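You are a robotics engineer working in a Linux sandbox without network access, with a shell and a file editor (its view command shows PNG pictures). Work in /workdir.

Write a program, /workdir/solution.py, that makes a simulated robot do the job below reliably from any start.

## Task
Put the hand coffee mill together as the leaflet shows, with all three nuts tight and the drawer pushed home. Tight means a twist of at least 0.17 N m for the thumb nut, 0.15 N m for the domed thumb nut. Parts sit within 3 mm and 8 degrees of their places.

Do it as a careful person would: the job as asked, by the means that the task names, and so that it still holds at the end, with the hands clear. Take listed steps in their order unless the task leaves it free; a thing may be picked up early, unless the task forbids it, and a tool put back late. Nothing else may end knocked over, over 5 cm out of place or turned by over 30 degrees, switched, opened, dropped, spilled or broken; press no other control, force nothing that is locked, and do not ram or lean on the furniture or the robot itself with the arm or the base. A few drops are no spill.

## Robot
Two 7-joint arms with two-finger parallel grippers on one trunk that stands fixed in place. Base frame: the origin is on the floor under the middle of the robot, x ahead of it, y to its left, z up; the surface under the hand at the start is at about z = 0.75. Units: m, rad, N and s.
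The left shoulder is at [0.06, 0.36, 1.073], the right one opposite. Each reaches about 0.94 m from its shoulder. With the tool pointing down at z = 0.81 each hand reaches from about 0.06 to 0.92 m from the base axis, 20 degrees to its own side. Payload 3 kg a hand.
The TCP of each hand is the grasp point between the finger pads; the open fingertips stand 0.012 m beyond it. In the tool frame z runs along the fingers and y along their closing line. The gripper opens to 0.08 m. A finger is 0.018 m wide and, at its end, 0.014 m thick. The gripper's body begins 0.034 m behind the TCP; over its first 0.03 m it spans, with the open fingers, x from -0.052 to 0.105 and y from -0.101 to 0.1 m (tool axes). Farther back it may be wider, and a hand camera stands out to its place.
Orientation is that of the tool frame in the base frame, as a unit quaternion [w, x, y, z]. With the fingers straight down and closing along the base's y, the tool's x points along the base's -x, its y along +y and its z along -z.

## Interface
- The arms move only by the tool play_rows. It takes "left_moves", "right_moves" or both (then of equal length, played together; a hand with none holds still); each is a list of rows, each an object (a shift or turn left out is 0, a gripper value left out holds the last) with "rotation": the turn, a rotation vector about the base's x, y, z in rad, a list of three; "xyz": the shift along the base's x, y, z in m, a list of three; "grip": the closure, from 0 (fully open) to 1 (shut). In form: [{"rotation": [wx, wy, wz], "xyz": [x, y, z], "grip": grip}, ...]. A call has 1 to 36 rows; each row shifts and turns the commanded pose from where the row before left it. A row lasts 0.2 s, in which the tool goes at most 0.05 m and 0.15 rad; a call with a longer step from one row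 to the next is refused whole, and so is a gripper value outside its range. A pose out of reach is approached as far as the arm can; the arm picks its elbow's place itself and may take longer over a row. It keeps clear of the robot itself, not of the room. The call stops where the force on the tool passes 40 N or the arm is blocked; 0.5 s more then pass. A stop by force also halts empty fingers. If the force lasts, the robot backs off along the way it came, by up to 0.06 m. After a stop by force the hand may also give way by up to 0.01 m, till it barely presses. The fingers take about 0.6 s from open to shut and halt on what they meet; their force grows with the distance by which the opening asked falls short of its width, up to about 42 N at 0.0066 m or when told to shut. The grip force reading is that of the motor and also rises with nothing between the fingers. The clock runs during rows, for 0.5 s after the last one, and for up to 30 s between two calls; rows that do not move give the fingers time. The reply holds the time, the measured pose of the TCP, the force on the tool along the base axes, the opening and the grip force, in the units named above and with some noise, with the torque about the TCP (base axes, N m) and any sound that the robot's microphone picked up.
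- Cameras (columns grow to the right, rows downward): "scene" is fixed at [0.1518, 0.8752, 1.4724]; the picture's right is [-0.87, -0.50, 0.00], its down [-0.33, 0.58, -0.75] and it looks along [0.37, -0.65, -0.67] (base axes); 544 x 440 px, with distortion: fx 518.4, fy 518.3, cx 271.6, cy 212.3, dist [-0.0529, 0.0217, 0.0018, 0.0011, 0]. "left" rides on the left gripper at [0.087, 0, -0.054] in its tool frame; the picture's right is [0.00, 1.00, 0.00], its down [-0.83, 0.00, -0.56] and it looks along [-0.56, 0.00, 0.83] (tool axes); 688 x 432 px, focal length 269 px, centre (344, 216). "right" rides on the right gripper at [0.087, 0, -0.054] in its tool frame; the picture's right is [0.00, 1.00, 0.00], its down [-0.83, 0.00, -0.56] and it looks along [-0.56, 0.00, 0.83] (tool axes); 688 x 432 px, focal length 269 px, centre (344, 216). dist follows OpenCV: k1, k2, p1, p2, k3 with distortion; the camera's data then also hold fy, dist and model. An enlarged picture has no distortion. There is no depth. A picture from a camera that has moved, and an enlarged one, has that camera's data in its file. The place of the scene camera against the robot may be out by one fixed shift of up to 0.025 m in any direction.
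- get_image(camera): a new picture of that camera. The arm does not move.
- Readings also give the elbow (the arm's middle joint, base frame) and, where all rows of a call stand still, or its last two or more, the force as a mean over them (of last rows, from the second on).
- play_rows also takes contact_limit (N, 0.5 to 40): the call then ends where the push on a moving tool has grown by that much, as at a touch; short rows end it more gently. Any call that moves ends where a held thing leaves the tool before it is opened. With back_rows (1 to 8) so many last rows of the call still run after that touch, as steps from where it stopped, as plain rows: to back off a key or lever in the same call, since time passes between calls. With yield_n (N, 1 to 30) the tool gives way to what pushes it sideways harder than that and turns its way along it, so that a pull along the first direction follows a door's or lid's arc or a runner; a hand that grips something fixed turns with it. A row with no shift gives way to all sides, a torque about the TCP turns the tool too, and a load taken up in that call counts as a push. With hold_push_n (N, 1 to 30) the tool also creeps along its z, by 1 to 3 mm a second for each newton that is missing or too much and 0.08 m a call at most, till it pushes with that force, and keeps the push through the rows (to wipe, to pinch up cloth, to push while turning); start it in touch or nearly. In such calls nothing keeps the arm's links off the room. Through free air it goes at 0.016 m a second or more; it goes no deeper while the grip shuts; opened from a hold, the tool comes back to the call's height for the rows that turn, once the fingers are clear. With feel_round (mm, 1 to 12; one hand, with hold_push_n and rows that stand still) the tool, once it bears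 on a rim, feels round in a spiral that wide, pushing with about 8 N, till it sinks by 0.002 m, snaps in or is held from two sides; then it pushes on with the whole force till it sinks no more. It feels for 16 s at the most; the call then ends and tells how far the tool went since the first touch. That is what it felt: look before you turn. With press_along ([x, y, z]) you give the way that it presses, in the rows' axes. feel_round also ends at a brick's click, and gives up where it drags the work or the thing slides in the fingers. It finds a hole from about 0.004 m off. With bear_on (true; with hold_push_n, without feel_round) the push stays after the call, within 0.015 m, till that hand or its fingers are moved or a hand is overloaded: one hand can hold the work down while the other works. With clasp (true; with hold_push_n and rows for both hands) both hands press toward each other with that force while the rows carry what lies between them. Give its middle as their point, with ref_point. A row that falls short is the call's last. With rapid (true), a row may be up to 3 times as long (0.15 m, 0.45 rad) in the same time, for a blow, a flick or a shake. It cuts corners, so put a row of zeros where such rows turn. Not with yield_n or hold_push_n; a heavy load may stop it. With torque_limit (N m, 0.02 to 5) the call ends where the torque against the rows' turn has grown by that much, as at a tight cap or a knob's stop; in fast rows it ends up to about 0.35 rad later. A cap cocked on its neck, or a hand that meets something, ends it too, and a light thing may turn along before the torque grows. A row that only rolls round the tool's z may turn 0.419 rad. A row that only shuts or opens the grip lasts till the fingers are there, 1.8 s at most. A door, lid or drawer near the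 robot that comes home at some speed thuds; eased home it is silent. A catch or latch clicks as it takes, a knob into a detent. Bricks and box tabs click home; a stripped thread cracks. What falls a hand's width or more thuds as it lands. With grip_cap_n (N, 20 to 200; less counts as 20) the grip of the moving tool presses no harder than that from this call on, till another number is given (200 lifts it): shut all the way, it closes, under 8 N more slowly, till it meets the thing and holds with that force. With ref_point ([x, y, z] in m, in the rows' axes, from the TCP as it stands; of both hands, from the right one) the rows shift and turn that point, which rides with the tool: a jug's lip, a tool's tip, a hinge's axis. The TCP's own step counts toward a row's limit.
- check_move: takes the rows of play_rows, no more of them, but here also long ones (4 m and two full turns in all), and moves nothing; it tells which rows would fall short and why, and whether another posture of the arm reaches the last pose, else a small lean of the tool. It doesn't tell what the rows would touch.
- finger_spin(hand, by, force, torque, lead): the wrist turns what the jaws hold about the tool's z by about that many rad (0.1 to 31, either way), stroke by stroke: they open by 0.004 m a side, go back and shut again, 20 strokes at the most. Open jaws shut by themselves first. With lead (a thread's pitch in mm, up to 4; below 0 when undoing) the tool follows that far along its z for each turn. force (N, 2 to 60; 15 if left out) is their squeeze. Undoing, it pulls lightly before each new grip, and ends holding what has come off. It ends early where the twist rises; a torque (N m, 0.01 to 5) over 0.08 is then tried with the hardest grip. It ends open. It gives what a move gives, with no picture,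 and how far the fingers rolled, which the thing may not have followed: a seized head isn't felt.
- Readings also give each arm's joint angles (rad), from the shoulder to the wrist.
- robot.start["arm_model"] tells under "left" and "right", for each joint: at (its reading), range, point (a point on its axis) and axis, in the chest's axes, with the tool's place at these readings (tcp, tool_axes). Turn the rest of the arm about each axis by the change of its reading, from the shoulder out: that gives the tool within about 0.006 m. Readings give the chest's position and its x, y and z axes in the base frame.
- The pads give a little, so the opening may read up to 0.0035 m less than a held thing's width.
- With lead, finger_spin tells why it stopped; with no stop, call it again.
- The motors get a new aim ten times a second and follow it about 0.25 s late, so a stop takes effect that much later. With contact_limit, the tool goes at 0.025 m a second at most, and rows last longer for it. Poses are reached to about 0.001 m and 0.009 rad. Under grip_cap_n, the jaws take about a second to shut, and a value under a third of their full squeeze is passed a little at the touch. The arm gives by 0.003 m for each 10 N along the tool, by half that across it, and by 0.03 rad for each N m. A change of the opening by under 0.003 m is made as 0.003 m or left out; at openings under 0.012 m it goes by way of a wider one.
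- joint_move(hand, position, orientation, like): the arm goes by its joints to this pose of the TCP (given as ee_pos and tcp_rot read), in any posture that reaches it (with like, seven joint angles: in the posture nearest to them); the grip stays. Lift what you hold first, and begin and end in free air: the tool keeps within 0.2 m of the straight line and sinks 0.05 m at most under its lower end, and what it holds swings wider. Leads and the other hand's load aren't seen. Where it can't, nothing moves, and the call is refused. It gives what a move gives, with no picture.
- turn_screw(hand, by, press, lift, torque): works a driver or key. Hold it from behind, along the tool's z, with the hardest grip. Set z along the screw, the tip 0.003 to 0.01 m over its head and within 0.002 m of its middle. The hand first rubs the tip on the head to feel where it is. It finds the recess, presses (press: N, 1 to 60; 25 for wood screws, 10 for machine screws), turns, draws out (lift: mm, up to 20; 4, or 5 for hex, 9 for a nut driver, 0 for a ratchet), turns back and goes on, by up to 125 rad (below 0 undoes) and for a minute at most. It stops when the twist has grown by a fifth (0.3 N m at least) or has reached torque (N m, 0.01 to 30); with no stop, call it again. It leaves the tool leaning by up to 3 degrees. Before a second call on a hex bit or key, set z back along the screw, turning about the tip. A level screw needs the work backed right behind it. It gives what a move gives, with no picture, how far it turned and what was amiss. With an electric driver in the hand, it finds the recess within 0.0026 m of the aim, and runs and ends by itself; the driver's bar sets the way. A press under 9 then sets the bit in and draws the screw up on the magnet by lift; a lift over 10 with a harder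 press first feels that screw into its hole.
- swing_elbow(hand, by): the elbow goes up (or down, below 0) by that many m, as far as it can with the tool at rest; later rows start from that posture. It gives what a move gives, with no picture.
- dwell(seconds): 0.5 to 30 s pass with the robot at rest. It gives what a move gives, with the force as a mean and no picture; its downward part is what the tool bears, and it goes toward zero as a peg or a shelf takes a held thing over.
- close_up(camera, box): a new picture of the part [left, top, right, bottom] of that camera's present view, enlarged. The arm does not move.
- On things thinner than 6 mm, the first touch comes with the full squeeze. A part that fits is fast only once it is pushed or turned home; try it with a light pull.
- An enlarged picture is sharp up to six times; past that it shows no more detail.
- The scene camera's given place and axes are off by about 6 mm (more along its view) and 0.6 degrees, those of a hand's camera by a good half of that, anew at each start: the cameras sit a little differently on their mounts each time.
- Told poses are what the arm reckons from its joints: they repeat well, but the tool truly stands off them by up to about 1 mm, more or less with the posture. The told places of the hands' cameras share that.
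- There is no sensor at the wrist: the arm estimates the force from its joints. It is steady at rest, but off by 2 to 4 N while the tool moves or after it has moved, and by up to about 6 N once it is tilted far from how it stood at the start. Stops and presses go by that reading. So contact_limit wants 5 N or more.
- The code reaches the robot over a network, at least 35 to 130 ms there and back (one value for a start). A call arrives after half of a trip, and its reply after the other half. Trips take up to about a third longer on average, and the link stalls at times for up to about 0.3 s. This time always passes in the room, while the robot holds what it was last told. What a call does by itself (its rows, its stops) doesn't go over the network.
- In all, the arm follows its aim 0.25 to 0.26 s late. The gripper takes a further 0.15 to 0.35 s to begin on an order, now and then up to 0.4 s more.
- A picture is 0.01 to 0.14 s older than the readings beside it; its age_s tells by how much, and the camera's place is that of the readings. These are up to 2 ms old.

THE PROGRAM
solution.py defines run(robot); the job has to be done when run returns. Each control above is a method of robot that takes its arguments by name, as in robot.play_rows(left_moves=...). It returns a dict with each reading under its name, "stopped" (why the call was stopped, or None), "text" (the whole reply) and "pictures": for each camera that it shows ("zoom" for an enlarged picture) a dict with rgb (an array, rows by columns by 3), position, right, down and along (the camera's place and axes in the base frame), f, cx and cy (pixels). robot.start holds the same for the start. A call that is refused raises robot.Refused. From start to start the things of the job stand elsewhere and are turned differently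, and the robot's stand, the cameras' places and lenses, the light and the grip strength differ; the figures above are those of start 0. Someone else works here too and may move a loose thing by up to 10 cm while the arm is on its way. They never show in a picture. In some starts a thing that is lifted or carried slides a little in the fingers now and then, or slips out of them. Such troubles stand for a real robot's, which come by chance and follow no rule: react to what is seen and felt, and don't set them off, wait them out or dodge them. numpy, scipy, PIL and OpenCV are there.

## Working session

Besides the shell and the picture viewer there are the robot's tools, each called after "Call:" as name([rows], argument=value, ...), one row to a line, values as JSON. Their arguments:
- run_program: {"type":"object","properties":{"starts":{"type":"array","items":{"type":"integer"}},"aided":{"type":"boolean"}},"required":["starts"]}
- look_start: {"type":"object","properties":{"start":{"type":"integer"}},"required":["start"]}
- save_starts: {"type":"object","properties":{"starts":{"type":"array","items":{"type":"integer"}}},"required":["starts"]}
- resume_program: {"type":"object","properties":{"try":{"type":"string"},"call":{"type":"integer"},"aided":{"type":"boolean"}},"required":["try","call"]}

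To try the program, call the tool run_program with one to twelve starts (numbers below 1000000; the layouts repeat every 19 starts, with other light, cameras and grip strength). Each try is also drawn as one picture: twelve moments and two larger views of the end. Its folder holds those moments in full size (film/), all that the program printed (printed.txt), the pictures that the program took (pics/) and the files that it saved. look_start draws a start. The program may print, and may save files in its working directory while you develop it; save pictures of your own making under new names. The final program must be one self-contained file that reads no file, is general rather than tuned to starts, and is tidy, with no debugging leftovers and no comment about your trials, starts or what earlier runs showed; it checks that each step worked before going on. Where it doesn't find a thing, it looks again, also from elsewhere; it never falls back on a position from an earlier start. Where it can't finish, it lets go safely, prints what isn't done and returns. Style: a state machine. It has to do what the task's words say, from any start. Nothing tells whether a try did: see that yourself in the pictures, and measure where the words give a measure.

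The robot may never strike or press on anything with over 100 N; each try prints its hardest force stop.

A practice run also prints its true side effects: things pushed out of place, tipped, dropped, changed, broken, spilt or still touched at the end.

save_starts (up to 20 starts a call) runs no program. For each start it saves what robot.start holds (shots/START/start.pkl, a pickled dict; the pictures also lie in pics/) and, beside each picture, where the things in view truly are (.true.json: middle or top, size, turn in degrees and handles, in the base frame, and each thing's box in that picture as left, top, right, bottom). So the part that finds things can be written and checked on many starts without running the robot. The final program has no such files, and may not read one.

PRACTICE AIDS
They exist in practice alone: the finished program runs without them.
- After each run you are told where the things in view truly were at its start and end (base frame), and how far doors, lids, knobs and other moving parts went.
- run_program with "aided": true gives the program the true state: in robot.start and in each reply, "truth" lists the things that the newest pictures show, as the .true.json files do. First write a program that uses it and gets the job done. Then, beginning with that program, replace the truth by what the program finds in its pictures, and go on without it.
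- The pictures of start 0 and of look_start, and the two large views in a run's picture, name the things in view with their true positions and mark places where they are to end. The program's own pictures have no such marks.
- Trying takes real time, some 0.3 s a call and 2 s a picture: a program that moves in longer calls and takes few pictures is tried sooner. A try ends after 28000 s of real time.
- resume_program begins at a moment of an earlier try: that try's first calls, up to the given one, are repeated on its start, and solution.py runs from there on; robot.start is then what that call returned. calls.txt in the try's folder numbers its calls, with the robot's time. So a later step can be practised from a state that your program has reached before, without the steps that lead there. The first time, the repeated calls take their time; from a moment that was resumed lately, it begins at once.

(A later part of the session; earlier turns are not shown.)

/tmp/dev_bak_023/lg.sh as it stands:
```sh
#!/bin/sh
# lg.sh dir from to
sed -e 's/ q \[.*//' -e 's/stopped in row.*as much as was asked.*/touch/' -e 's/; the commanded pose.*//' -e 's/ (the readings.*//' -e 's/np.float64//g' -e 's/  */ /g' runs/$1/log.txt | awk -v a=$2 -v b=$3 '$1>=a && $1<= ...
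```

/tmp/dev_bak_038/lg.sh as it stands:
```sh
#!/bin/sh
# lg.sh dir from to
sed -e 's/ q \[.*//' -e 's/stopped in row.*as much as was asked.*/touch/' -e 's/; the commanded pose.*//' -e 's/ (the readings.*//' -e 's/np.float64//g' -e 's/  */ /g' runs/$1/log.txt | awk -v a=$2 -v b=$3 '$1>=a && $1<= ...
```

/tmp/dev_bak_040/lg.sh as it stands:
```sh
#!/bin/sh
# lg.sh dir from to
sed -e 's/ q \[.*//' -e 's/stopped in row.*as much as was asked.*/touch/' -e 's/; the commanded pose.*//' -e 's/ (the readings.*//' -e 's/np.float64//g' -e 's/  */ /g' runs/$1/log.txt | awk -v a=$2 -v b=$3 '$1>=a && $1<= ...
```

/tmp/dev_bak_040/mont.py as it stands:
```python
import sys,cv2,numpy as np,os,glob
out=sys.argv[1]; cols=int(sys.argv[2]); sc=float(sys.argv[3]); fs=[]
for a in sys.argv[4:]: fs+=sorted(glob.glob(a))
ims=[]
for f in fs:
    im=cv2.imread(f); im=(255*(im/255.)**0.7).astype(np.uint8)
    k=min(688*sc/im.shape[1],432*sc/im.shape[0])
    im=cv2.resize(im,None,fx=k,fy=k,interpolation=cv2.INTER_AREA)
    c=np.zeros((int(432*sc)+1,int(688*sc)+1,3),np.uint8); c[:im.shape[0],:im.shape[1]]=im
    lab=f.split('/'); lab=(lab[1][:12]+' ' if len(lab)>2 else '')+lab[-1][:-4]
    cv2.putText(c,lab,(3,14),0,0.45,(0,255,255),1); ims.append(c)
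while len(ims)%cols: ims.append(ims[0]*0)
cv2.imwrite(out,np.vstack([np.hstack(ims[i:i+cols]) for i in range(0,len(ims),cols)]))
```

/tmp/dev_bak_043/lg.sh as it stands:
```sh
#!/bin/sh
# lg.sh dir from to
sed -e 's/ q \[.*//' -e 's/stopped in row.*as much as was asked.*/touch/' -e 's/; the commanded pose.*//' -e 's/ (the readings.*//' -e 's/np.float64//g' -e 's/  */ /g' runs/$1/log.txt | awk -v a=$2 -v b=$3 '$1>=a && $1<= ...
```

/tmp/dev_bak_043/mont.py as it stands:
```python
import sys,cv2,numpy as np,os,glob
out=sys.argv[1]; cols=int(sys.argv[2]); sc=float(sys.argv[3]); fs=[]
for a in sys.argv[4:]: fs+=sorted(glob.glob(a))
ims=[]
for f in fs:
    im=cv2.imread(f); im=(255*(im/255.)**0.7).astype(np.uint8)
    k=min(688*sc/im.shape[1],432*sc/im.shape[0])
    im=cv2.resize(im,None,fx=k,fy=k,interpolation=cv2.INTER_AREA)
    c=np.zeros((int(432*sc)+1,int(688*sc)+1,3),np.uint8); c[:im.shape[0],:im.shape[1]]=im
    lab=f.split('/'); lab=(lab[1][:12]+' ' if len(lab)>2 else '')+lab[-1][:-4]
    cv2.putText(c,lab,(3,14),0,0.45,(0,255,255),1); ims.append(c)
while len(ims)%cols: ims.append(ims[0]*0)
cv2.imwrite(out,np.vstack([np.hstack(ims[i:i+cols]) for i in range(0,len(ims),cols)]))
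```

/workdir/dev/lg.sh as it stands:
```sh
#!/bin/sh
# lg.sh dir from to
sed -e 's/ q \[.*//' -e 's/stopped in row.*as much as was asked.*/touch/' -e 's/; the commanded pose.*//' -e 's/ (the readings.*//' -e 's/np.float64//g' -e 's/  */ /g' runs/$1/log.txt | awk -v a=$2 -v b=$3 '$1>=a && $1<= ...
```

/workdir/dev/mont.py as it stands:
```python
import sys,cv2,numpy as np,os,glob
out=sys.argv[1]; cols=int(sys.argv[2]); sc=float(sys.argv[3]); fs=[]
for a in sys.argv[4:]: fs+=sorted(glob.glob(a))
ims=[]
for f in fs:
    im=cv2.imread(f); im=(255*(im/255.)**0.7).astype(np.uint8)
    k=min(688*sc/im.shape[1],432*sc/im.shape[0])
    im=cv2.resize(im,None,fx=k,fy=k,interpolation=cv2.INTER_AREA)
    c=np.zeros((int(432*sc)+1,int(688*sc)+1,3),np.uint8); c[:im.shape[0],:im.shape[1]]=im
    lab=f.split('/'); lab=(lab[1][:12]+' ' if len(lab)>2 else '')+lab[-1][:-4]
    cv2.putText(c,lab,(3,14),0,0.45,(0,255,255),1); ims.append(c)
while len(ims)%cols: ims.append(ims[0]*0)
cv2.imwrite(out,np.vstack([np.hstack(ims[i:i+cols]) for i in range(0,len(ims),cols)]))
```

Call:
run_program(starts=[114,115,116,117,118,119,120,121,122,123])

```text
start 114: the program ran to its end; ended at 1219 s after 705 calls; force stops 0; side effects: none; picture: runs/045_start114/film.png
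truly, at the start (base frame, m): mill case middle [0.622, 0.269, 0.802], turned -2.0 degrees; burr spindle middle [0.753, 0.283, 0.808], turned -66.0 degrees; ring burr middle [0.444, 0.287, 0.765], turned -62.0 degrees; hopper middle [0.667, 0.592, 0.777], turned 71.0 degrees; thrust collar middle [0.553, 0.385, 0.754], turned -53.0 degrees; crank middle [0.488, 0.1, 0.769], turned 25.0 degrees; grounds drawer middle [0.495, -0.053, 0.771], turned 137.0 degrees; thumb nut middle [0.44, 0.187, 0.759], turned -108.0 degrees; thumb nut middle [0.771, 0.056, 0.759], turned 58.0 degrees; domed thumb nut middle [0.756, 0.195, 0.76], turned 28.0 degrees; vanilla syrup middle [0.628, -0.165, 0.816], turned -84.0 degrees; mint syrup middle [0.558, -0.24, 0.816], turned -87.0 degrees; cherry syrup middle [0.718, -0.245, 0.816], turned -98.0 degrees
truly, at the end (base frame, m): mill case middle [0.595, 0.271, 0.802], turned -3.0 degrees; burr spindle middle [0.596, 0.271, 0.862], turned -99.0 degrees; ring burr middle [0.596, 0.271, 0.832], turned -3.0 degrees; hopper middle [0.596, 0.271, 0.864], turned 42.0 degrees; thrust collar middle [0.596, 0.271, 0.895], turned -52.0 degrees; crank middle [0.641, 0.269, 0.918], turned -2.0 degrees; grounds drawer middle [0.594, 0.252, 0.783], turned -3.0 degrees; thumb nut middle [0.656, 0.326, 0.85], turned -72.0 degrees; thumb nut middle [0.534, 0.216, 0.85], turned 35.0 degrees; domed thumb nut middle [0.597, 0.271, 0.919], turned -146.0 degrees
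spindle: the spindle has begun to slide in the fingers
first thumb nut: the part slipped out of the fingers
drawer: the part slipped out of the fingers
The mill is put together.

start 115: the program ran to its end; ended at 1134 s after 613 calls; force stops 1, the hardest at 40 N; side effects: none; picture: runs/045_start115/film.png
truly, at the start (base frame, m): mill case middle [0.762, 0.296, 0.802], turned -173.0 degrees; burr spindle middle [0.595, 0.226, 0.808], turned 99.0 degrees; ring burr middle [0.505, 0.416, 0.765], turned 16.0 degrees; hopper middle [0.659, 0.554, 0.777], turned 93.0 degrees; thrust collar middle [0.67, 0.421, 0.754], turned 147.0 degrees; crank middle [0.773, 0.015, 0.769], turned 175.0 degrees; grounds drawer middle [0.533, 0.05, 0.771], turned 93.0 degrees; thumb nut middle [0.58, 0.327, 0.759], turned 117.0 degrees; thumb nut middle [0.576, 0.43, 0.759], turned 60.0 degrees; domed thumb nut middle [0.565, 0.162, 0.76], turned -77.0 degrees; vanilla syrup middle [0.678, -0.115, 0.816], turned -84.0 degrees; mint syrup middle [0.608, -0.19, 0.816], turned -87.0 degrees
truly, at the end (base frame, m): mill case middle [0.749, 0.31, 0.802], turned -142.0 degrees; burr spindle middle [0.749, 0.309, 0.862], turned -58.0 degrees; ring burr middle [0.748, 0.309, 0.832], turned 39.0 degrees; hopper middle [0.748, 0.31, 0.864], turned 83.0 degrees; thrust collar middle [0.748, 0.31, 0.895], turned 34.0 degrees; crank middle [0.714, 0.282, 0.918], turned -141.0 degrees; grounds drawer middle [0.737, 0.325, 0.783], turned -142.0 degrees; thumb nut middle [0.738, 0.228, 0.85], turned 91.0 degrees; thumb nut middle [0.76, 0.391, 0.85], turned 33.0 degrees; domed thumb nut middle [0.748, 0.309, 0.919], turned -92.0 degrees
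domed nut: the part slipped out of the fingers
domed nut: the left arm was stopped: stopped in row 18 (left hand): the force on the tool passed its limit at 40 N (the readings are from after the stop); the commanded pose is now the measured one
domed nut: no hand could take it as it lay
The mill is put together.

start 116: the program ran to its end; ended at 994 s after 584 calls; force stops 0; side effects: none; picture: runs/045_start116/film.png
truly, at the start (base frame, m): mill case middle [0.657, 0.207, 0.802], turned -170.0 degrees; burr spindle middle [0.522, 0.324, 0.808], turned -53.0 degrees; ring burr middle [0.606, 0.408, 0.765], turned 15.0 degrees; hopper middle [0.667, 0.592, 0.777], turned 137.0 degrees; thrust collar middle [0.683, 0.371, 0.754], turned 58.0 degrees; crank middle [0.429, 0.275, 0.769], turned -64.0 degrees; grounds drawer middle [0.849, -0.067, 0.771], turned -55.0 degrees; thumb nut middle [0.673, 0.05, 0.759], turned 152.0 degrees; thumb nut middle [0.471, 0.05, 0.759], turned 157.0 degrees; domed thumb nut middle [0.604, -0.068, 0.76], turned 22.0 degrees; vanilla syrup middle [0.628, -0.165, 0.816], turned -84.0 degrees; mint syrup middle [0.558, -0.24, 0.816], turned -87.0 degrees; cherry syrup middle [0.718, -0.245, 0.816], turned -98.0 degrees; syrup stand middle [0.613, -0.43, 0.767], turned -90.0 degrees
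truly, at the end (base frame, m): mill case middle [0.657, 0.211, 0.802], turned -172.0 degrees; burr spindle middle [0.657, 0.211, 0.862], turned 91.0 degrees; ring burr middle [0.657, 0.211, 0.832], turned 8.0 degrees; hopper middle [0.657, 0.212, 0.864], turned 53.0 degrees; thrust collar middle [0.657, 0.211, 0.895], turned -24.0 degrees; crank middle [0.613, 0.206, 0.918], turned -172.0 degrees; grounds drawer middle [0.654, 0.231, 0.783], turned -172.0 degrees; thumb nut middle [0.706, 0.277, 0.85], turned -35.0 degrees; thumb nut middle [0.607, 0.146, 0.85], turned 88.0 degrees; domed thumb nut middle [0.656, 0.212, 0.919], turned 47.0 degrees
The mill is put together.

start 117: the program ran to its end; ended at 1112 s after 646 calls; force stops 0; side effects: none; picture: runs/045_start117/film.png
truly, at the start (base frame, m): mill case middle [0.664, 0.262, 0.802], turned -85.0 degrees; burr spindle middle [0.655, 0.105, 0.808], turned -68.0 degrees; ring burr middle [0.533, 0.33, 0.765], turned -1.0 degrees; hopper middle [0.692, 0.539, 0.777], turned 176.0 degrees; thrust collar middle [0.766, 0.393, 0.754], turned 95.0 degrees; crank middle [0.72, 0.065, 0.769], turned -95.0 degrees; grounds drawer middle [0.492, 0.065, 0.771], turned -1.0 degrees; thumb nut middle [0.666, -0.007, 0.759], turned 155.0 degrees; thumb nut middle [0.785, 0.035, 0.759], turned 41.0 degrees; domed thumb nut middle [0.573, 0.389, 0.76], turned 84.0 degrees; mint syrup middle [0.558, -0.24, 0.816], turned -87.0 degrees; vanilla syrup middle [0.628, -0.165, 0.816], turned -84.0 degrees; cherry syrup middle [0.718, -0.245, 0.816], turned -98.0 degrees
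truly, at the end (base frame, m): mill case middle [0.63, 0.23, 0.802], turned -52.0 degrees; burr spindle middle [0.631, 0.23, 0.862], turned -148.0 degrees; ring burr middle [0.63, 0.229, 0.832], turned 129.0 degrees; hopper middle [0.631, 0.23, 0.864], turned 173.0 degrees; thrust collar middle [0.631, 0.23, 0.895], turned 43.0 degrees; crank middle [0.658, 0.195, 0.918], turned -52.0 degrees; grounds drawer middle [0.615, 0.218, 0.783], turned -52.0 degrees; thumb nut middle [0.549, 0.24, 0.85], turned 113.0 degrees; thumb nut middle [0.712, 0.22, 0.85], turned -17.0 degrees; domed thumb nut middle [0.631, 0.229, 0.919], turned 150.0 degrees
second thumb nut: the part slipped out of the fingers
second thumb nut: the part slipped out of the fingers
The mill is put together.

start 118: the program ran to its end; ended at 985 s after 574 calls; force stops 0; side effects: none; picture: runs/045_start118/film.png
truly, at the start (base frame, m): mill case middle [0.695, 0.293, 0.802], turned 57.0 degrees; burr spindle middle [0.625, 0.599, 0.808], turned 93.0 degrees; ring burr middle [0.5, 0.31, 0.765], turned -161.0 degrees; hopper middle [0.429, 0.484, 0.777], turned 103.0 degrees; thrust collar middle [0.529, 0.22, 0.754], turned -83.0 degrees; crank middle [0.621, 0.076, 0.769], turned 99.0 degrees; grounds drawer middle [0.472, 0.026, 0.771], turned 129.0 degrees; thumb nut middle [0.775, 0.089, 0.759], turned -76.0 degrees; thumb nut middle [0.725, 0.098, 0.759], turned 93.0 degrees; domed thumb nut middle [0.464, 0.207, 0.76], turned -128.0 degrees; vanilla syrup middle [0.628, -0.165, 0.816], turned -84.0 degrees; mint syrup middle [0.558, -0.24, 0.816], turned -87.0 degrees; cherry syrup middle [0.718, -0.245, 0.816], turned -98.0 degrees
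truly, at the end (base frame, m): mill case middle [0.638, 0.294, 0.802], turned -172.0 degrees; burr spindle middle [0.637, 0.294, 0.862], turned -178.0 degrees; ring burr middle [0.638, 0.294, 0.832], turned -172.0 degrees; hopper middle [0.637, 0.294, 0.864], turned 53.0 degrees; thrust collar middle [0.637, 0.294, 0.895], turned 105.0 degrees; crank middle [0.593, 0.288, 0.918], turned -172.0 degrees; grounds drawer middle [0.636, 0.313, 0.783], turned -172.0 degrees; thumb nut middle [0.588, 0.229, 0.85], turned 106.0 degrees; thumb nut middle [0.687, 0.359, 0.85], turned 53.0 degrees; domed thumb nut middle [0.637, 0.294, 0.919], turned 116.0 degrees
The mill is put together.

start 119: the program ran to its end; ended at 1012 s after 595 calls; force stops 0; side effects: none; picture: runs/045_start119/film.png
truly, at the start (base frame, m): mill case middle [0.617, 0.328, 0.802], turned 152.0 degrees; burr spindle middle [0.708, 0.544, 0.808], turned -82.0 degrees; ring burr middle [0.615, 0.507, 0.765], turned -117.0 degrees; hopper middle [0.535, 0.667, 0.777], turned -180.0 degrees; thrust collar middle [0.528, 0.469, 0.754], turned 42.0 degrees; crank middle [0.655, -0.032, 0.769], turned 22.0 degrees; grounds drawer middle [0.574, 0.121, 0.771], turned 131.0 degrees; thumb nut middle [0.709, 0.171, 0.759], turned -158.0 degrees; thumb nut middle [0.709, 0.039, 0.759], turned -53.0 degrees; domed thumb nut middle [0.452, 0.155, 0.76], turned -129.0 degrees; vanilla syrup middle [0.578, -0.115, 0.816], turned -84.0 degrees; mint syrup middle [0.508, -0.19, 0.816], turned -87.0 degrees; cherry syrup middle [0.668, -0.195, 0.816], turned -98.0 degrees
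truly, at the end (base frame, m): mill case middle [0.583, 0.328, 0.802], turned -178.0 degrees; burr spindle middle [0.582, 0.328, 0.862], turned -3.0 degrees; ring burr middle [0.582, 0.328, 0.832], turned -177.0 degrees; hopper middle [0.583, 0.328, 0.864], turned -133.0 degrees; thrust collar middle [0.582, 0.327, 0.895], turned -43.0 degrees; crank middle [0.538, 0.325, 0.918], turned -177.0 degrees; grounds drawer middle [0.582, 0.348, 0.783], turned -178.0 degrees; thumb nut middle [0.638, 0.388, 0.85], turned 36.0 degrees; thumb nut middle [0.527, 0.268, 0.85], turned -157.0 degrees; domed thumb nut middle [0.582, 0.328, 0.919], turned -172.0 degrees; syrup stand middle [0.563, -0.38, 0.767], turned -90.0 degrees
crank: the part slipped out of the fingers
drawer: the part slipped out of the fingers
The mill is put together.

start 120: the program ran to its end; ended at 1122 s after 669 calls; force stops 0; side effects: none; picture: runs/045_start120/film.png
truly, at the start (base frame, m): mill case middle [0.637, 0.263, 0.802], turned 174.0 degrees; burr spindle middle [0.763, 0.351, 0.808], turned 81.0 degrees; ring burr middle [0.601, 0.442, 0.765], turned 147.0 degrees; hopper middle [0.657, 0.597, 0.777], turned 120.0 degrees; thrust collar middle [0.51, 0.36, 0.754], turned 87.0 degrees; crank middle [0.706, 0.038, 0.769], turned 77.0 degrees; grounds drawer middle [0.356, 0.166, 0.771], turned -57.0 degrees; thumb nut middle [0.427, 0.376, 0.759], turned 166.0 degrees; thumb nut middle [0.593, 0.109, 0.759], turned 106.0 degrees; domed thumb nut middle [0.483, 0.094, 0.76], turned -20.0 degrees; vanilla syrup middle [0.628, -0.165, 0.816], turned -84.0 degrees; mint syrup middle [0.558, -0.24, 0.816], turned -87.0 degrees
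truly, at the end (base frame, m): mill case middle [0.635, 0.272, 0.802], turned 180.0 degrees; burr spindle middle [0.634, 0.272, 0.862], turned 172.0 degrees; ring burr middle [0.635, 0.272, 0.832], turned 0.0 degrees; hopper middle [0.635, 0.271, 0.864], turned 45.0 degrees; thrust collar middle [0.634, 0.271, 0.895], turned -19.0 degrees; crank middle [0.59, 0.272, 0.918], turned 179.0 degrees; grounds drawer middle [0.634, 0.291, 0.783], turned 180.0 degrees; thumb nut middle [0.693, 0.329, 0.85], turned 68.0 degrees; thumb nut middle [0.576, 0.214, 0.85], turned 19.0 degrees; domed thumb nut middle [0.634, 0.271, 0.919], turned -13.0 degrees
ring burr: the ring burr will not go in
The mill is put together.

start 121: the program ran to its end; ended at 1130 s after 635 calls; force stops 0; side effects: none; picture: runs/045_start121/film.png
truly, at the start (base frame, m): mill case middle [0.664, 0.305, 0.802], turned -91.0 degrees; burr spindle middle [0.491, 0.161, 0.808], turned 61.0 degrees; ring burr middle [0.405, 0.332, 0.765], turned 172.0 degrees; hopper middle [0.556, 0.62, 0.777], turned -159.0 degrees; thrust collar middle [0.493, 0.504, 0.754], turned 127.0 degrees; crank middle [0.602, 0.159, 0.769], turned 14.0 degrees; grounds drawer middle [0.536, 0.014, 0.771], turned -82.0 degrees; thumb nut middle [0.698, 0.181, 0.759], turned -101.0 degrees; thumb nut middle [0.533, 0.359, 0.759], turned 137.0 degrees; domed thumb nut middle [0.662, 0.425, 0.76], turned 1.0 degrees; vanilla syrup middle [0.578, -0.115, 0.816], turned -84.0 degrees; mint syrup middle [0.508, -0.19, 0.816], turned -87.0 degrees; cherry syrup middle [0.668, -0.195, 0.816], turned -98.0 degrees
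truly, at the end (base frame, m): mill case middle [0.593, 0.336, 0.802], turned -134.0 degrees; burr spindle middle [0.593, 0.335, 0.862], turned -50.0 degrees; ring burr middle [0.593, 0.336, 0.832], turned -134.0 degrees; hopper middle [0.594, 0.335, 0.864], turned -88.0 degrees; thrust collar middle [0.594, 0.335, 0.895], turned 52.0 degrees; crank middle [0.563, 0.303, 0.918], turned -133.0 degrees; grounds drawer middle [0.579, 0.349, 0.783], turned -134.0 degrees; thumb nut middle [0.592, 0.418, 0.85], turned -73.0 degrees; thumb nut middle [0.595, 0.254, 0.85], turned 29.0 degrees; domed thumb nut middle [0.593, 0.335, 0.919], turned 95.0 degrees; syrup stand middle [0.563, -0.38, 0.767], turned -90.0 degrees
The mill is put together.

start 122: the program ran to its end; ended at 1148 s after 616 calls; force stops 0; side effects: none; picture: runs/045_start122/film.png
truly, at the start (base frame, m): mill case middle [0.653, 0.28, 0.802], turned -175.0 degrees; burr spindle middle [0.665, 0.585, 0.808], turned 23.0 degrees; ring burr middle [0.4, 0.495, 0.765], turned -156.0 degrees; hopper middle [0.552, 0.527, 0.777], turned 106.0 degrees; thrust collar middle [0.392, 0.212, 0.754], turned -82.0 degrees; crank middle [0.74, 0.078, 0.769], turned -101.0 degrees; grounds drawer middle [0.571, 0.036, 0.771], turned -49.0 degrees; thumb nut middle [0.473, 0.291, 0.759], turned -128.0 degrees; thumb nut middle [0.868, 0.042, 0.759], turned 15.0 degrees; domed thumb nut middle [0.528, 0.368, 0.76], turned -127.0 degrees; vanilla syrup middle [0.578, -0.115, 0.816], turned -84.0 degrees; mint syrup middle [0.508, -0.19, 0.816], turned -87.0 degrees; cherry syrup middle [0.668, -0.195, 0.816], turned -98.0 degrees; mill leaflet middle [0.85, 0.38, 0.883],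 turned -91.0 degrees
truly, at the end (base frame, m): mill case middle [0.586, 0.28, 0.802], turned -146.0 degrees; burr spindle middle [0.586, 0.28, 0.862], turned -63.0 degrees; ring burr middle [0.586, 0.281, 0.832], turned -146.0 degrees; hopper middle [0.586, 0.28, 0.864], turned 79.0 degrees; thrust collar middle [0.586, 0.28, 0.895], turned -123.0 degrees; crank middle [0.549, 0.256, 0.918], turned -147.0 degrees; grounds drawer middle [0.575, 0.297, 0.783], turned -146.0 degrees; thumb nut middle [0.569, 0.2, 0.85], turned 100.0 degrees; thumb nut middle [0.602, 0.361, 0.85], turned -155.0 degrees; domed thumb nut middle [0.586, 0.28, 0.919], turned -78.0 degrees; syrup stand middle [0.563, -0.38, 0.767], turned -90.0 degrees
The mill is put together.

start 123: the program ran to its end; ended at 1095 s after 620 calls; force stops 0; side effects: none; picture: runs/045_start123/film.png
truly, at the start (base frame, m): mill case middle [0.723, 0.198, 0.802], turned 180.0 degrees; burr spindle middle [0.481, 0.362, 0.808], turned -2.0 degrees; ring burr middle [0.582, 0.101, 0.765], turned -14.0 degrees; hopper middle [0.735, 0.598, 0.777], turned -10.0 degrees; thrust collar middle [0.685, 0.444, 0.754], turned 11.0 degrees; crank middle [0.741, -0.005, 0.769], turned 42.0 degrees; grounds drawer middle [0.456, -0.057, 0.771], turned -168.0 degrees; thumb nut middle [0.531, 0.238, 0.759], turned 32.0 degrees; thumb nut middle [0.6, -0.035, 0.759], turned -155.0 degrees; domed thumb nut middle [0.72, 0.08, 0.76], turned 45.0 degrees; mint syrup middle [0.558, -0.24, 0.816], turned -87.0 degrees; vanilla syrup middle [0.628, -0.165, 0.816], turned -84.0 degrees
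truly, at the end (base frame, m): mill case middle [0.684, 0.194, 0.802], turned -148.0 degrees; burr spindle middle [0.684, 0.194, 0.862], turned -64.0 degrees; ring burr middle [0.684, 0.193, 0.832], turned 32.0 degrees; hopper middle [0.684, 0.194, 0.864], turned 77.0 degrees; thrust collar middle [0.684, 0.194, 0.895], turned -76.0 degrees; crank middle [0.647, 0.17, 0.918], turned -148.0 degrees; grounds drawer middle [0.673, 0.21, 0.783], turned -148.0 degrees; thumb nut middle [0.666, 0.114, 0.85], turned -89.0 degrees; thumb nut middle [0.702, 0.274, 0.85], turned 148.0 degrees; domed thumb nut middle [0.684, 0.194, 0.919], turned -165.0 degrees
spindle: the spindle does not sit in the fingers as it should
The mill is put together.
```

```bash
cd /workdir; n=$(grep -n "slipped" runs/045_start115/log.txt | head -1 | cut -d: -f1); t=$(sed -n ${n}p runs/045_start115/log.txt | awk '{print $1}'); sh dev/lg.sh 045_start115 $(echo "$t-15" | bc) $(echo "$t+170" | bc) 230
```

```text
bash: bc: command not found
bash: bc: command not found
```

```bash
cd /workdir; t=$(grep "will not go in" runs/045_start120/log.txt | head -1 | awk '{print $1}'); sh dev/lg.sh 045_start120 $(python3 -c "print($t-90,$t+50)") 170; echo; t=$(grep "does not sit" runs/045_start123/log.txt | head -1 | awk '{print $1}'); sh dev/lg.sh 045_start123 $(python3 -c "print($t-15,$t+30)") 170
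```

```text
 173.7 c98 fit d012 match ring met 0.80 d [ 0.3 0.7 -0.6] [0. 0. 0.1] rel [6.7 -183.2 -0.0] y-42.5 t0.0
 176.9 c100 feel short 0.1 F [1.0, 0.3, -0.3] side [ 0.5 -0.7 0.1]
 180.9 c104 grip 46.7 36.3
 181.9 c106 fit d013 match ring met 0.79 d [-0.2 -0.9 -0.1] [ 0.3 -0.2 -0. ] rel [7.3 -182.7 19.4] y-42.5 t0.5
 181.9 c106 fit d014 match ring met 0.74 d [-0.1 -0. 0. ] [-0. 0.1 0.4] rel [7.3 -182.7 19.5] y-95.9 t0.4
 181.9 c106 CARRY ring burr
 186.1 c107 SEAT ring burr
 186.1 c108 fit d015 match ring met 0.66 d [ 0.3 -0.5 -0.2] [-0.2 0.3 -0.8] rel [0.0 0.8 178.6] y179.3 t0.7
 186.1 c109 fit d016 sight_case case met 0.83 d [ 0.9 -0.1 -0.1] [0. 0. 0.] [637.5 263.3 750.1] y-171.0 t0.0
 186.1 c110 square d017 [0.67, 0.61, 0.6, 0.63] True [0.4 -0.2 154.8] y38.8 t0.0
 193.9 c114 feel short 0.7 F [0.2, -0.2, -0.5] side [-0.2 0.3 0.7]
 193.9 c115 fit d018 match ring met 0.71 d [ 0.1 0.3 -0.2] [ 0.2 -0.6 -2.3] rel [0.6 -0.4 91.6] y177.3 t0.5
 193.9 c116 fit d019 sight_case case met 0.79 d [-0. 0.5 0.1] [ 0. -0. 0.] [637.5 263.7 750.2] y-170.9 t0.0
 198.9 c120 feel short 5.5 F [0.2, -0.5, 0.8] side [ 0.1 -0.2 5.5]
 211.1 c121 wriggle short 3.5 F [-5.0, 1.7, 5.8] side [0.7 6.4 3.5]
 212.1 c123 fit d020 match ring met 0.66 d [ 1.5 -0.3 2.5] [-0.1 -0.7 -0.7] rel [-1.6 0.9 92.0] y179.3 t0.9
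 212.1 c124 fit d021 sight_case case met 0.41 d [ 1.6 0.9 -0.2] [ 0. 0. -1.1] [639.1 264.6 750.0] y-172.0 t0.0
 212.1 c124 fit d022 sight_case case met 0.79 d [ 1.2 4.6 -0.1] [ 0. -0. -1.1] [638.7 268.3 750.1] y-172.0 t0.0
 213.4 c126 fit d023 match ring met 0.71 d [-0.3 0.5 -0.5] [ 0.8 -0.1 -2.8] rel [-0.5 -0.1 91.2] y177.3 t0.8
 213.4 c127 fit d024 sight_case case met 0.81 d [-0.3 0.1 0.2] [ 0. -0. 0.] [638.4 268.4 750.3] y-172.0 t0.0
 217.9 c131 feel short 5.5 F [0.5, -0.2, -1.0] side [0.2 0. 5.5]
 234.9 c132 wriggle short 5.3 F [0.2, 2.9, 5.4] side [-1.5 0.8 5.3]
 235.7 c134 fit d025 match ring met 0.71 d [ 0.3 -0.2 -0.2] [-0.1 -0.4 0.1] rel [1.2 2.6 87.6] y-179.5 t0.5
 235.7 c135 fit d026 sight_case case met 0.28 d [-0.6 -0.2 0.3] [ 0. -0. -1.7] [637.8 268.1 750.7] y-173.7 t0.0
 235.7 c135 fit d027 sight_case case met 0.78 d [-1.9 1.5 -0.3] [-0. -0. -3.2] [636.5 269.9 750.0] y-175.2 t0.0
 237.0 c137 fit d028 match ring met 0.73 d [-0.4 -0.3 0.4] [-0.2 0.4 -1.4] rel [0.1 -0.6 91.7] y178.9 t0.5
 237.0 c138 fit d029 sight_case case met 0.80 d [-0.1 0.1 0.1] [ 0. -0. 0.] [636.3 269.9 750.1] y-175.2 t0.0
 241.5 c142 feel short 5.7 F [0.7, 0.2, 0.3] side [ 0.2 -0.7 5.8]
 258.8 c143 wriggle short 5.6 F [-4.4, -1.2, 8.2] side [-0.7 2.3 5.6]
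 259.6 c144 SETBACK the ring burr will not go in
 259.6 c144 RECOVER ring burr
 261.3 c145 CARRY ring burr
 265.0 c146 SET_DOWN ring burr
 265.0 c147 fit d030 match ring met 0.69 d [ 0.1 0.1 -0.1] [0.3 0.5 0.5] [459.3 559.9 764.7] y1.6 t0.8
 269.2 c151 feel short 1.1 F [-0.1, -0.1, -1.0] side [-0.2 0.2 1.1]
 270.4 c152 grip 56.6 0.1
 271.7 c154 fit d031 match ring met 0.63 d [-0.7 0. 0.2] [-0. -0. -1.2] [459.8 560.3 750.2] y-0.1 t0.0
 271.7 c154 fit d032 match ring met 0.72 d [0. 0. 0.1] [-0. -0. 0.1] [459.8 560.3 750.2] y62.5 t0.0
 271.7 c154 PLAN ring burr
 271.7 c154 move left ring burr at [459.8 560.3 750.2] y62.5 t0.0 h1.1>0.1 lean 0.80>0.80 fit cpu 1.1
 271.7 c154 GRASP ring burr
 276.7 c156 fit d033 match ring met 0.74 d [-0.6 0.8 -0.1] [ 0. -0. 0.1] [459.2 561.0 750.2] y62.6 t0.0
 279.7 c158 feel short -0.1 F [0.3, 0.8, -0.3] side [-0.4 -0. -0.1]
 283.7 c162 grip 46.7 36.0
 284.6 c164 fit d034 match ring met 0.76 d [0. 0.2 0.2] [-0.2 0.2 -0. ] [459.3 561.2 770.5] y62.6 t0.2
 284.6 c164 CARRY ring burr
 289.0 c165 SEAT ring burr
 289.0 c166 fit d035 match ring met 0.75 d [ 0. -0.1 0.3] [-0.1 -0.1 -0.1] rel [-0.1 0.3 178.3] y179.6 t0.2
 289.0 c167 fit d036 sight_case case met 0.83 d [-1.3 2. 0.1] [ 0. 0. -2.9] [635.0 271.9 750.2] y-178.1 t0.0
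 289.0 c168 square d037 [0.73, 0.61, 0.57, 0.63] True [0.3 -0.2 154.8] y34.4 t0.0
 290.7 c170 fit d038 match ring met 0.74 d [ 0.4 -0.6 -0.4] [ 0.1 -0.2 0. ] rel [-0.4 -0.3 177.6] y-179.9 t0.4
 290.7 c171 fit d039 sight_case case met 0.81 d [-0.1 -0.2 -0.2] [ 0. 0. -0.] [634.9 271.7 750.1] y-178.1 t0.0
 290.7 c172 square d040 [0.71, 0.61, 0.54, 0.61] True [0.3 -0.2 154.8] y33.6 t0.0
 298.3 c176 feel short 0.0 F [0.4, 0.1, -0.1] side [1.2 0.4 0.1]
 298.3 c177 fit d041 match ring met 0.75 d [-0.2 0.3 -0.1] [ 0.3 0.1 -0.3] rel [-0.7 -0.7 91.0] y180.0 t0.3
 298.3 c178 fit d042 sight_case case met 0.84 d [ 0.2 -0. -0. ] [ 0. 0. -0.] [635.1 271.7 750.0] y-178.1 t0.0
 302.8 c182 feel short 0.6 F [0.0, 0.9, 0.3] side [ 0.7 -0.1 0.6]
 303.9 c183 grip 56.6 0.0
 306.5 c185 CHECK ring burr
 306.5 c186 fit d043 sight_case case met 0.84 d [-0.4 0.1 0. ] [0. 0. 0.] [634.6 271.8 750.0] y-178.1 t0.0
 306.5 c187 fit d044 match ring met 0.85 d [ 0.7 -0.1 -0.1] [-0.1 0.1 0.3] rel [-0.7 0.1 66.6] y-179.3 t0.1
 306.5 c187 PLAN ring burr
 306.5 c187 move left hopper at [657.3 596.8 751.3] y120.6 t0.0 h1.8>0.6 lean 0.90>0.90 fit cpu 4.0
 306.5 c187 GRASP hopper

 145.1 c68 fit d004 match spindle met 0.74 d [0.8 0.2 0.1] [ 0. -0. 0.] [480.4 361.8 748.7] y0.0 t0.1
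 147.7 c70 feel short 0.0 F [-1.4, 2.0, -0.2] side [-0.3 -0.5 0.1]
 151.4 c74 grip 9.9 43.4
 152.4 c76 fit d005 match spindle met 0.79 d [-0.2 0.2 0.1] [-0.2 -0.1 -0. ] [480.3 362.1 768.5] y0.0 t0.2
 152.4 c76 CARRY spindle
 156.1 c77 SEAT spindle
 156.1 c78 fit d006 match spindle met 0.26 d [ 2.2 -0.2 -0.1] [ 0.1 -2.6 -0. ] rel [-2.6 1.0 110.0] y104.9 t2.7
 156.1 c78 fit d007 match spindle met 0.35 d [-7.8 1.4 -2.7] [ 1.5 -1.1 0. ] rel [5.3 -5.3 107.5] y105.0 t1.9
 156.1 c79 fit d008 match spindle met 0.32 d [-5.1 -2.3 -0.7] [-1.1 3.8 -1.7] rel [-28.6 18.7 119.7] y100.6 t25.0
 156.1 c79 SETBACK the spindle does not sit in the fingers as it should
 156.1 c79 RECOVER spindle
 158.8 c80 CARRY spindle
 162.6 c81 SET_DOWN spindle
 162.6 c82 fit d009 match spindle met 0.24 d [-3.9 -0.9 -0.1] [-0.2 1.1 -0. ] [495.0 418.3 763.6] y-45.1 t1.3
 162.6 c82 fit d010 match spindle met 0.27 d [-5. -2.9 -0.8] [-1.3 -2.2 0. ] [493.9 416.4 762.9] y-45.1 t2.7
 162.6 c83 fit d011 match spindle met 0.20 d [ 2.6 -0.1 0.7] [ 1.2 -0.9 1.8] [540.1 419.1 774.6] y-47.5 t29.5
 164.8 c84 feel short 1.1 F [-0.7, 2.4, 0.4] side [ 0.4 -0.5 1.1]
 166.0 c85 grip 18.6 0.1
 167.2 c87 fit d012 match spindle met 0.24 d [-1.3 -1.8 0.2] [-0.1 -0. 0. ] [498.2 417.0 750.2] y-45.1 t0.1
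 167.2 c87 fit d013 match spindle met 0.24 d [-1.6 -1.9 -0.1] [-0.1 -0.1 -0.1] [497.8 416.9 749.9] y-45.2 t0.2
 167.2 c87 PLAN spindle
 167.2 c87 FIND spindle
 177.9 c91 make_out d014 spindle met 0.50 ev 163 [499.4 418.8 750.0] y-45.1 t0.0 -> [425.8 408.5 767.9] y118.0 t97.7
```

View /workdir/runs/045_start115/film.png

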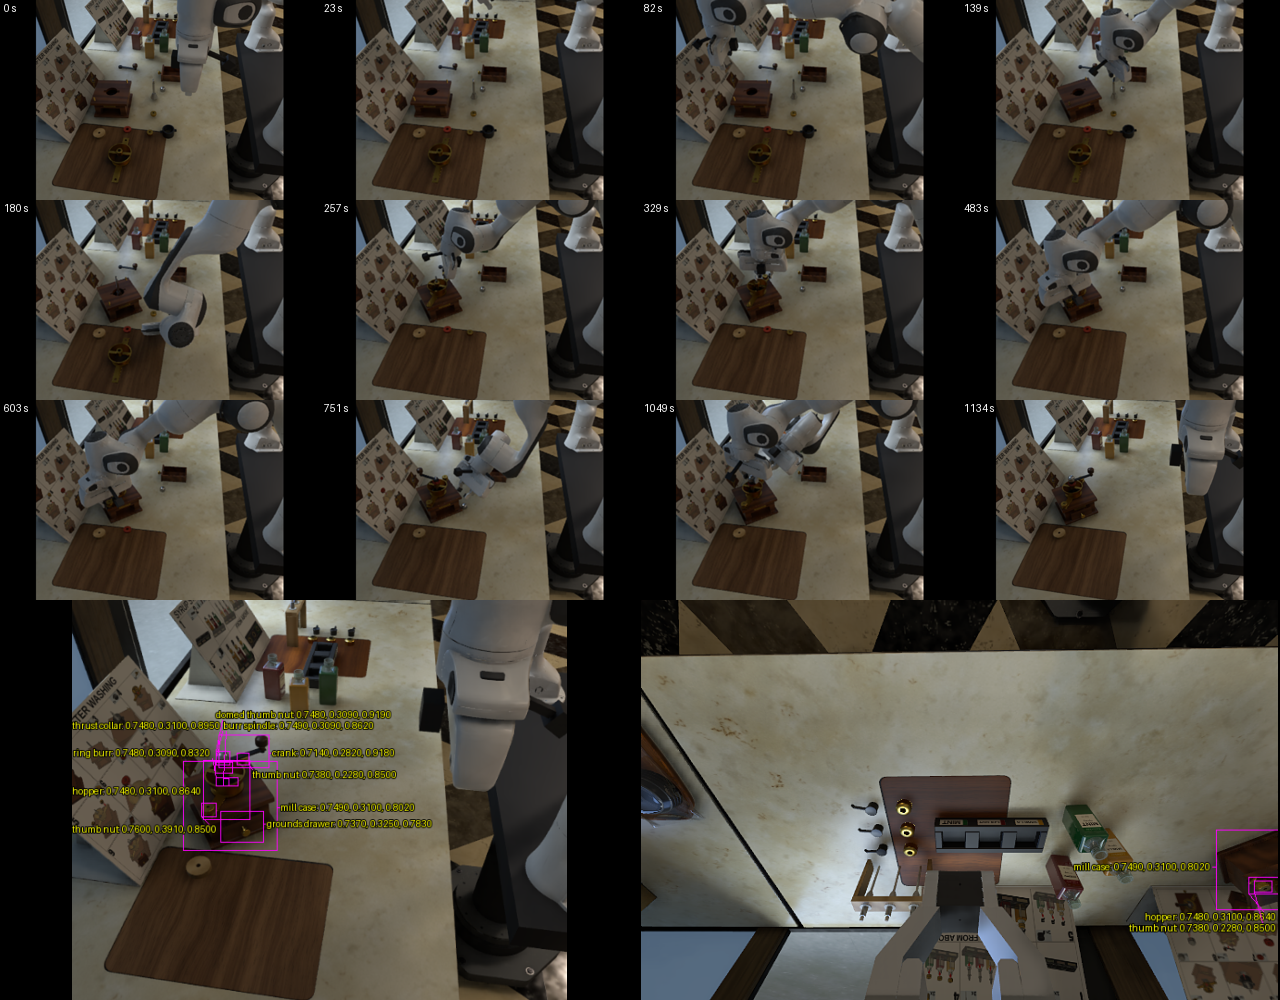

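```bash
cd /workdir; t=$(grep "slipped" runs/045_start115/log.txt | head -1 | awk '{print $1}'); sh dev/lg.sh 045_start115 $(python3 -c "print($t-15,$t+190)") 250
```

```text
 693.7 c404 CHECK crank
 693.7 c405 fit d105 sight_case case met 0.92 d [-0. 0.1 0.3] [ 0. -0. 0.] [732.8 297.9 749.2] y-141.8 t0.0
 693.7 c406 fit d106 match crank met 0.57 d [ 0.2 -0.5 0.7] [ 0.5 2.8 -0.9] rel [0.2 0.5 150.9] y117.2 t2.8
 693.7 c406 fit d107 match crank met 0.69 d [ 0.2 -0.5 -0.6] [ 0.3 1.6 -0.7] rel [0.5 -0.2 151.8] y117.3 t8.5
 693.7 c406 PLAN crank
 693.7 c406 move left domed nut at [564.9 162.3 749.6] y-0.0 t0.0 h-2.1>-3.0 lean 0.00>0.00 fit cpu 0.5
 693.7 c406 GRASP domed nut
 698.5 c408 fit d108 match domed met 0.67 d [-0.1 0. -0. ] [-0. -0. 0.] [564.8 162.3 749.6] y-0.0 t0.0
 700.9 c410 feel short 0.0 F [-0.4, -0.1, 1.3] side [-0.4 0.3 0. ]
 704.2 c414 grip 23.8 30.6
 705.1 c416 fit d109 match domed met 0.71 d [-1.2 0.4 0.6] [-0.4 0.5 -0. ] [563.3 162.2 770.2] y-0.0 t0.7
 705.1 c416 CARRY domed nut
 707.5 c417 call play_rows 2.4s stopped in row 9 (left hand): the held thing left the tool
 707.5 c417 travel: the part slipped out of the fingers from [564.3 162.3 783.0] y60.1 t179.7 h-2.09 [0.16, 0.52, 0.19, 2.22, -0.22, 0.43, -1.56] to [733.4 297.2 938.0] y8.3 t179.5 h-3.00 now [659.8 240.1 903.8] y30.5 t179.8
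 707.5 c417 SETBACK the part slipped out of the fingers
 707.5 c417 RECOVER domed nut
 707.5 c417 PLAN domed nut
 707.5 c417 FIND domed nut
 716.7 c421 make_out d110 domed nut met 0.42 ev 92 [658.9 240.5 750.1] y-29.6 t0.3 -> [629.2 288.4 753.9] y-118.2 t36.4
 727.1 c425 make_out d111 domed nut met 0.64 ev 188 [629.2 288.4 753.9] y-118.2 t36.4 -> [627.7 285.5 749.2] y-11.9 t0.2
 727.1 c425 PLAN domed nut
 727.1 c425 move left domed nut at [627.7 285.5 749.2] y-11.9 t0.2 h-2.4>-1.8 lean 0.80>0.80 to [480.0 380.0 750.0] y18.1 t0.0 cpu 16.7
 727.1 c425 GRASP domed nut
 751.0 c426 call play_rows 23.9s stopped in row 18 (left hand): the force on the tool passed its limit at 40 N
 751.0 c426 travel: the left arm was stopped: stopped in row 18 (left hand): the force on the tool passed its limit at 40 N
 751.0 c426 SETBACK the left arm was stopped: stopped in row 18 (left hand): the force on the tool passed its limit at 40 N
 751.0 c426 RECOVER domed nut
 751.0 c426 PLAN domed nut
 751.0 c426 SHOVE domed nut
 773.6 c428 feel short -0.1 F [-0.2, -1.6, 1.4] side [ 0. 0. -0.1]
 775.3 c429 feel short 3.0 F [-8.8, -4.4, 2.3] side [-2. -2.2 -0.5]
 775.3 c429 SETBACK no hand could take it as it lay
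 775.3 c429 RECOVER domed nut
 776.6 c430 PLAN domed nut
 776.6 c430 FIND domed nut
 800.4 c442 spot case 0.29 [748.8 310.3 748.9] y37.5 t0.0 | 0.13 [736.6 326.0 748.9] y37.8 t0.0 | 0.10 [728.8 295.2 749.1] y36.9 t0.1 tint [[0.41, -0.23], [0.39, -0.18]]
 800.4 c442 orient [748.8 310.3 748.9] y-142.5 t0.0 tops [0.51, 0.48] fronts [13, -33, 16, -3]
 822.6 c450 calib left [-3.02 1.41 -1.4 ] [-0.0008 -0.0018 -0.0014] met 0.65 [748.8 310.2 749.8] y-142.5 t0.0
 822.6 c450 orient [748.8 310.2 749.8] y-142.5 t0.0 tops [0.65, 0.56] fronts [78, -51, 15, -5]
 822.6 c450 PLAN domed nut
 822.6 c450 FIND domed nut
 832.9 c454 make_out d112 domed nut met 0.60 ev 137 [627.7 285.5 749.2] y-11.9 t0.2 -> [627.2 285.8 749.8] y-151.7 t2.9
 843.6 c458 make_out d113 domed nut met 0.58 ev 173 [627.2 285.8 749.8] y-151.7 t2.9 -> [627.6 285.8 750.2] y158.8 t0.3
 843.6 c458 PLAN domed nut
 843.6 c458 move left domed nut at [627.6 285.8 750.2] y158.8 t0.3 h-2.2>1.2 lean 0.80>0.80 fit cpu 3.4
 843.6 c458 GRASP domed nut
 854.1 c460 fit d114 match domed met 0.70 d [-0.3 -0.8 -0.1] [ 0. -0. -0.] rel [111.7 -54.1 0.2] y-58.8 t0.2
 856.6 c462 feel short -0.2 F [-2.9, -0.9, 1.6] side [-0.2 -0. -0.2]
 860.1 c466 grip 24.0 31.0
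 861.0 c468 fit d115 match domed met 0.65 d [-1.4 -0.6 -1.4] [-2.7 1. 0. ] rel [113.1 -54.2 18.4] y-58.8 t3.1
 861.0 c468 CARRY domed nut
 872.0 c470 SEAT domed nut
 872.0 c471 fit d116 match domed met 0.66 d [0.3 1.2 0.9] [ 0.9 -0.2 0. ] rel [0.1 -0.8 177.6] y135.2 t1.1
 872.0 c472 fit d117 sight_case case met 0.94 d [0.2 0.6 0.3] [ 0. 0. -0.] [749.0 310.8 750.1] y-142.5 t0.0
 872.0 c473 square d118 [0.0, 0.0, 0.0, 0.0] False [0.4 -0.0 154.8] y117.8 t0.0
 875.9 c477 feel short 1.0 F [-0.4, -1.8, 3.9] side [0.3 0.4 1. ]
 877.3 c478 grip 33.8 0.0
 879.0 c480 CHECK domed nut
 879.0 c481 fit d119 sight_case case met 0.89 d [ 0.1 -0.1 -0.2] [-0. 0. 0.] [749.1 310.7 749.9] y-142.5 t0.0
 879.0 c482 fit d120 match domed met 0.68 d [ 0.1 -0.6 1.7] [ 0.8 -0.1 -0. ] rel [0.3 0.5 166.7] y134.7 t0.8
 879.0 c482 PLAN domed nut
 879.0 c482 TIGHTEN domed nut
 895.5 c487 fit d121 sight_case case met 0.91 d [ 0.1 -0.2 0.5] [ 0. -0. 0.1] [749.2 310.5 750.4] y-142.4 t0.0
 895.5 c488 fit d122 match domed met 0.73 d [-0.1 -0.1 -0.4] [0.4 0.1 0. ] rel [0.2 -0.0 166.3] y142.4 t0.4
```

```bash
cd /workdir; sh dev/lg.sh 045_start123 177 300 170; python3 dev/mont.py /tmp/m.png 2 0.9 runs/045_start123/d006_spindle0.jpg runs/045_start123/d008_spindle0.jpg runs/045_start123/d011_spindle0.jpg runs/045_start123/d012_spindle0.jpg
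```

```text
 177.9 c91 make_out d014 spindle met 0.50 ev 163 [499.4 418.8 750.0] y-45.1 t0.0 -> [425.8 408.5 767.9] y118.0 t97.7
 189.3 c95 make_out d015 spindle met 0.53 ev 267 [425.8 408.5 767.9] y118.0 t97.7 -> [426.2 408.4 768.1] y-134.1 t98.6
 189.3 c95 PLAN spindle
 189.3 c95 move left spindle at [426.2 408.4 768.1] y-134.1 t98.6 h-3.1>-2.2 lean -0.30>1.42 fit cpu 2.7
 189.3 c95 GRASP spindle
 199.4 c97 fit d016 match spindle met 0.67 d [-0.2 0.5 0.3] [-0.1 -0.6 -0.6] [426.0 408.9 768.4] y-132.4 t98.1
 201.9 c99 feel short 0.4 F [-1.9, 1.7, -0.2] side [-0.4 0. 0.4]
 205.5 c103 grip 9.3 43.9
 206.5 c105 fit d017 match spindle met 0.66 d [ 0.9 -0. 0.1] [ 0. -0.4 -0. ] [426.6 409.5 788.5] y-132.6 t97.9
 206.5 c105 CARRY spindle
 213.1 c106 SEAT spindle
 213.1 c107 fit d018 match spindle met 0.65 d [2.7 4.3 1.3] [ 3. -2.6 -0. ] rel [-5.7 -1.6 111.5] y-165.0 t4.1
 213.1 c108 fit d019 sight_case case met 0.82 d [-0.5 -1. 0.1] [-0. 0. 0.7] [692.2 197.1 749.6] y-149.5 t0.0
 218.0 c112 feel short -0.3 F [0.5, -0.9, -2.3] side [ 0.3 0.3 -0.3]
 218.0 c113 fit d020 match spindle met 0.78 d [0.2 0.1 0.5] [ 0.1 -0.2 0. ] rel [0.1 0.1 71.2] y-165.2 t0.3
 218.0 c114 fit d021 sight_case case met 0.83 d [ 0.1 0.2 -0.1] [-0. -0. -0.] [692.3 197.3 749.5] y-149.5 t0.0
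 222.4 c118 feel short 2.5 F [-0.3, -0.5, -0.4] side [0.2 0.1 2.5]
 223.4 c119 grip 19.2 0.0
 225.5 c121 CHECK spindle
 225.5 c122 fit d022 sight_case case met 0.78 d [ 0.1 -0.2 -0.1] [-0. 0. 0.] [692.4 197.1 749.5] y-149.5 t0.0
 225.5 c123 fit d023 match spindle met 0.83 d [-0.3 0. 0.6] [ 0.1 -0.2 -0. ] rel [0.3 -0.2 56.1] y-165.2 t0.2
 225.5 c123 PLAN spindle
 225.5 c123 move left ring burr at [581.5 99.9 749.4] y166.1 t0.1 h-2.1>-1.3 lean 0.80>0.80 fit cpu 0.7
 225.5 c123 GRASP ring burr
 228.7 c125 fit d024 match ring met 0.73 d [-0.2 1. 0. ] [-0. 0. 0.] rel [144.5 26.5 -0.1] y-44.3 t0.1
 231.6 c127 feel short 0.6 F [-0.9, -1.2, -1.2] side [0.6 0.5 0.6]
 235.7 c131 grip 45.1 43.5
 236.7 c133 fit d025 match ring met 0.72 d [-1.1 0.5 0.4] [-0.5 0.1 -0.2] rel [145.5 26.1 19.9] y-44.5 t0.5
 236.7 c133 CARRY ring burr
 240.8 c134 SEAT ring burr
 240.8 c135 fit d026 match ring met 0.74 d [-0.6 -0. 0. ] [-0.5 0.1 0.3] rel [-0.1 -0.6 177.7] y0.4 t0.2
 240.8 c136 fit d027 sight_case case met 0.87 d [-0.5 -0.5 0.1] [ 0. 0. -0.1] [691.9 196.6 749.5] y-149.6 t0.0
 240.8 c137 square d028 [0.7, 0.69, 0.63, 0.7] True [-0.2 -0.6 154.8] y-82.7 t0.0
 248.4 c141 feel short -1.6 F [-1.0, 1.9, -1.4] side [ 0.5 0.5 -1.6]
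 248.4 c142 fit d029 match ring met 0.80 d [0.4 0.2 0.1] [-0.1 -0.2 -0.2] rel [-1.5 -0.7 89.5] y-0.2 t0.3
 248.4 c143 fit d030 sight_case case met 0.89 d [-0.2 0.2 -0.1] [-0. 0. -0.] [691.7 196.8 749.4] y-149.6 t0.0
 253.4 c147 feel short 1.5 F [-2.0, 0.5, 1.7] side [-0.5 -0.3 1.5]
 255.3 c148 grip 56.3 0.0
 257.9 c150 CHECK ring burr
 257.9 c151 fit d031 sight_case case met 0.91 d [ 0.1 -0.1 0.5] [-0. 0. 0.] [691.8 196.7 749.9] y-149.6 t0.0
 257.9 c152 fit d032 match ring met 0.82 d [-0.2 -0.1 -1.2] [-0. -0.1 -0.1] rel [0.2 -0.0 66.3] y-0.3 t0.1
 257.9 c152 PLAN ring burr
 257.9 c152 move left hopper at [734.5 598.2 749.2] y169.9 t0.1 h2.2>-2.6 lean 0.90>0.90 fit cpu 7.6
 257.9 c152 GRASP hopper
 275.6 c155 fit d033 match hopper met 0.81 d [ 0.8 -0.2 0.3] [-0. -0. 0.] [735.3 598.0 749.6] y169.9 t0.1
 278.2 c157 feel short -1.3 F [-0.1, 3.4, -0.2] side [-0.6 -0.1 -1.3]
 281.9 c161 grip 21.1 43.7
 282.9 c163 fit d034 match hopper met 0.81 d [0.4 0. 0.2] [-0.2 -0.1 0. ] [735.5 597.5 769.9] y169.9 t0.1
 282.9 c163 CARRY hopper
 295.7 c165 SEAT hopper
 295.7 c166 fit d035 match hopper met 0.71 d [ 1.8 2.1 -1.5] [ 1.8 -2.6 0.2] rel [-3.8 -1.7 176.9] y45.6 t2.8
 295.7 c167 fit d036 sight_case case met 0.81 d [ 0.6 0.2 -0.3] [-0. 0. 0.] [692.4 196.9 749.6] y-149.6 t0.0
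 295.7 c168 square d037 [0.79, 0.79, 0.67, 0.72] True [-0.2 -0.4 154.7] y-77.3 t0.0
```

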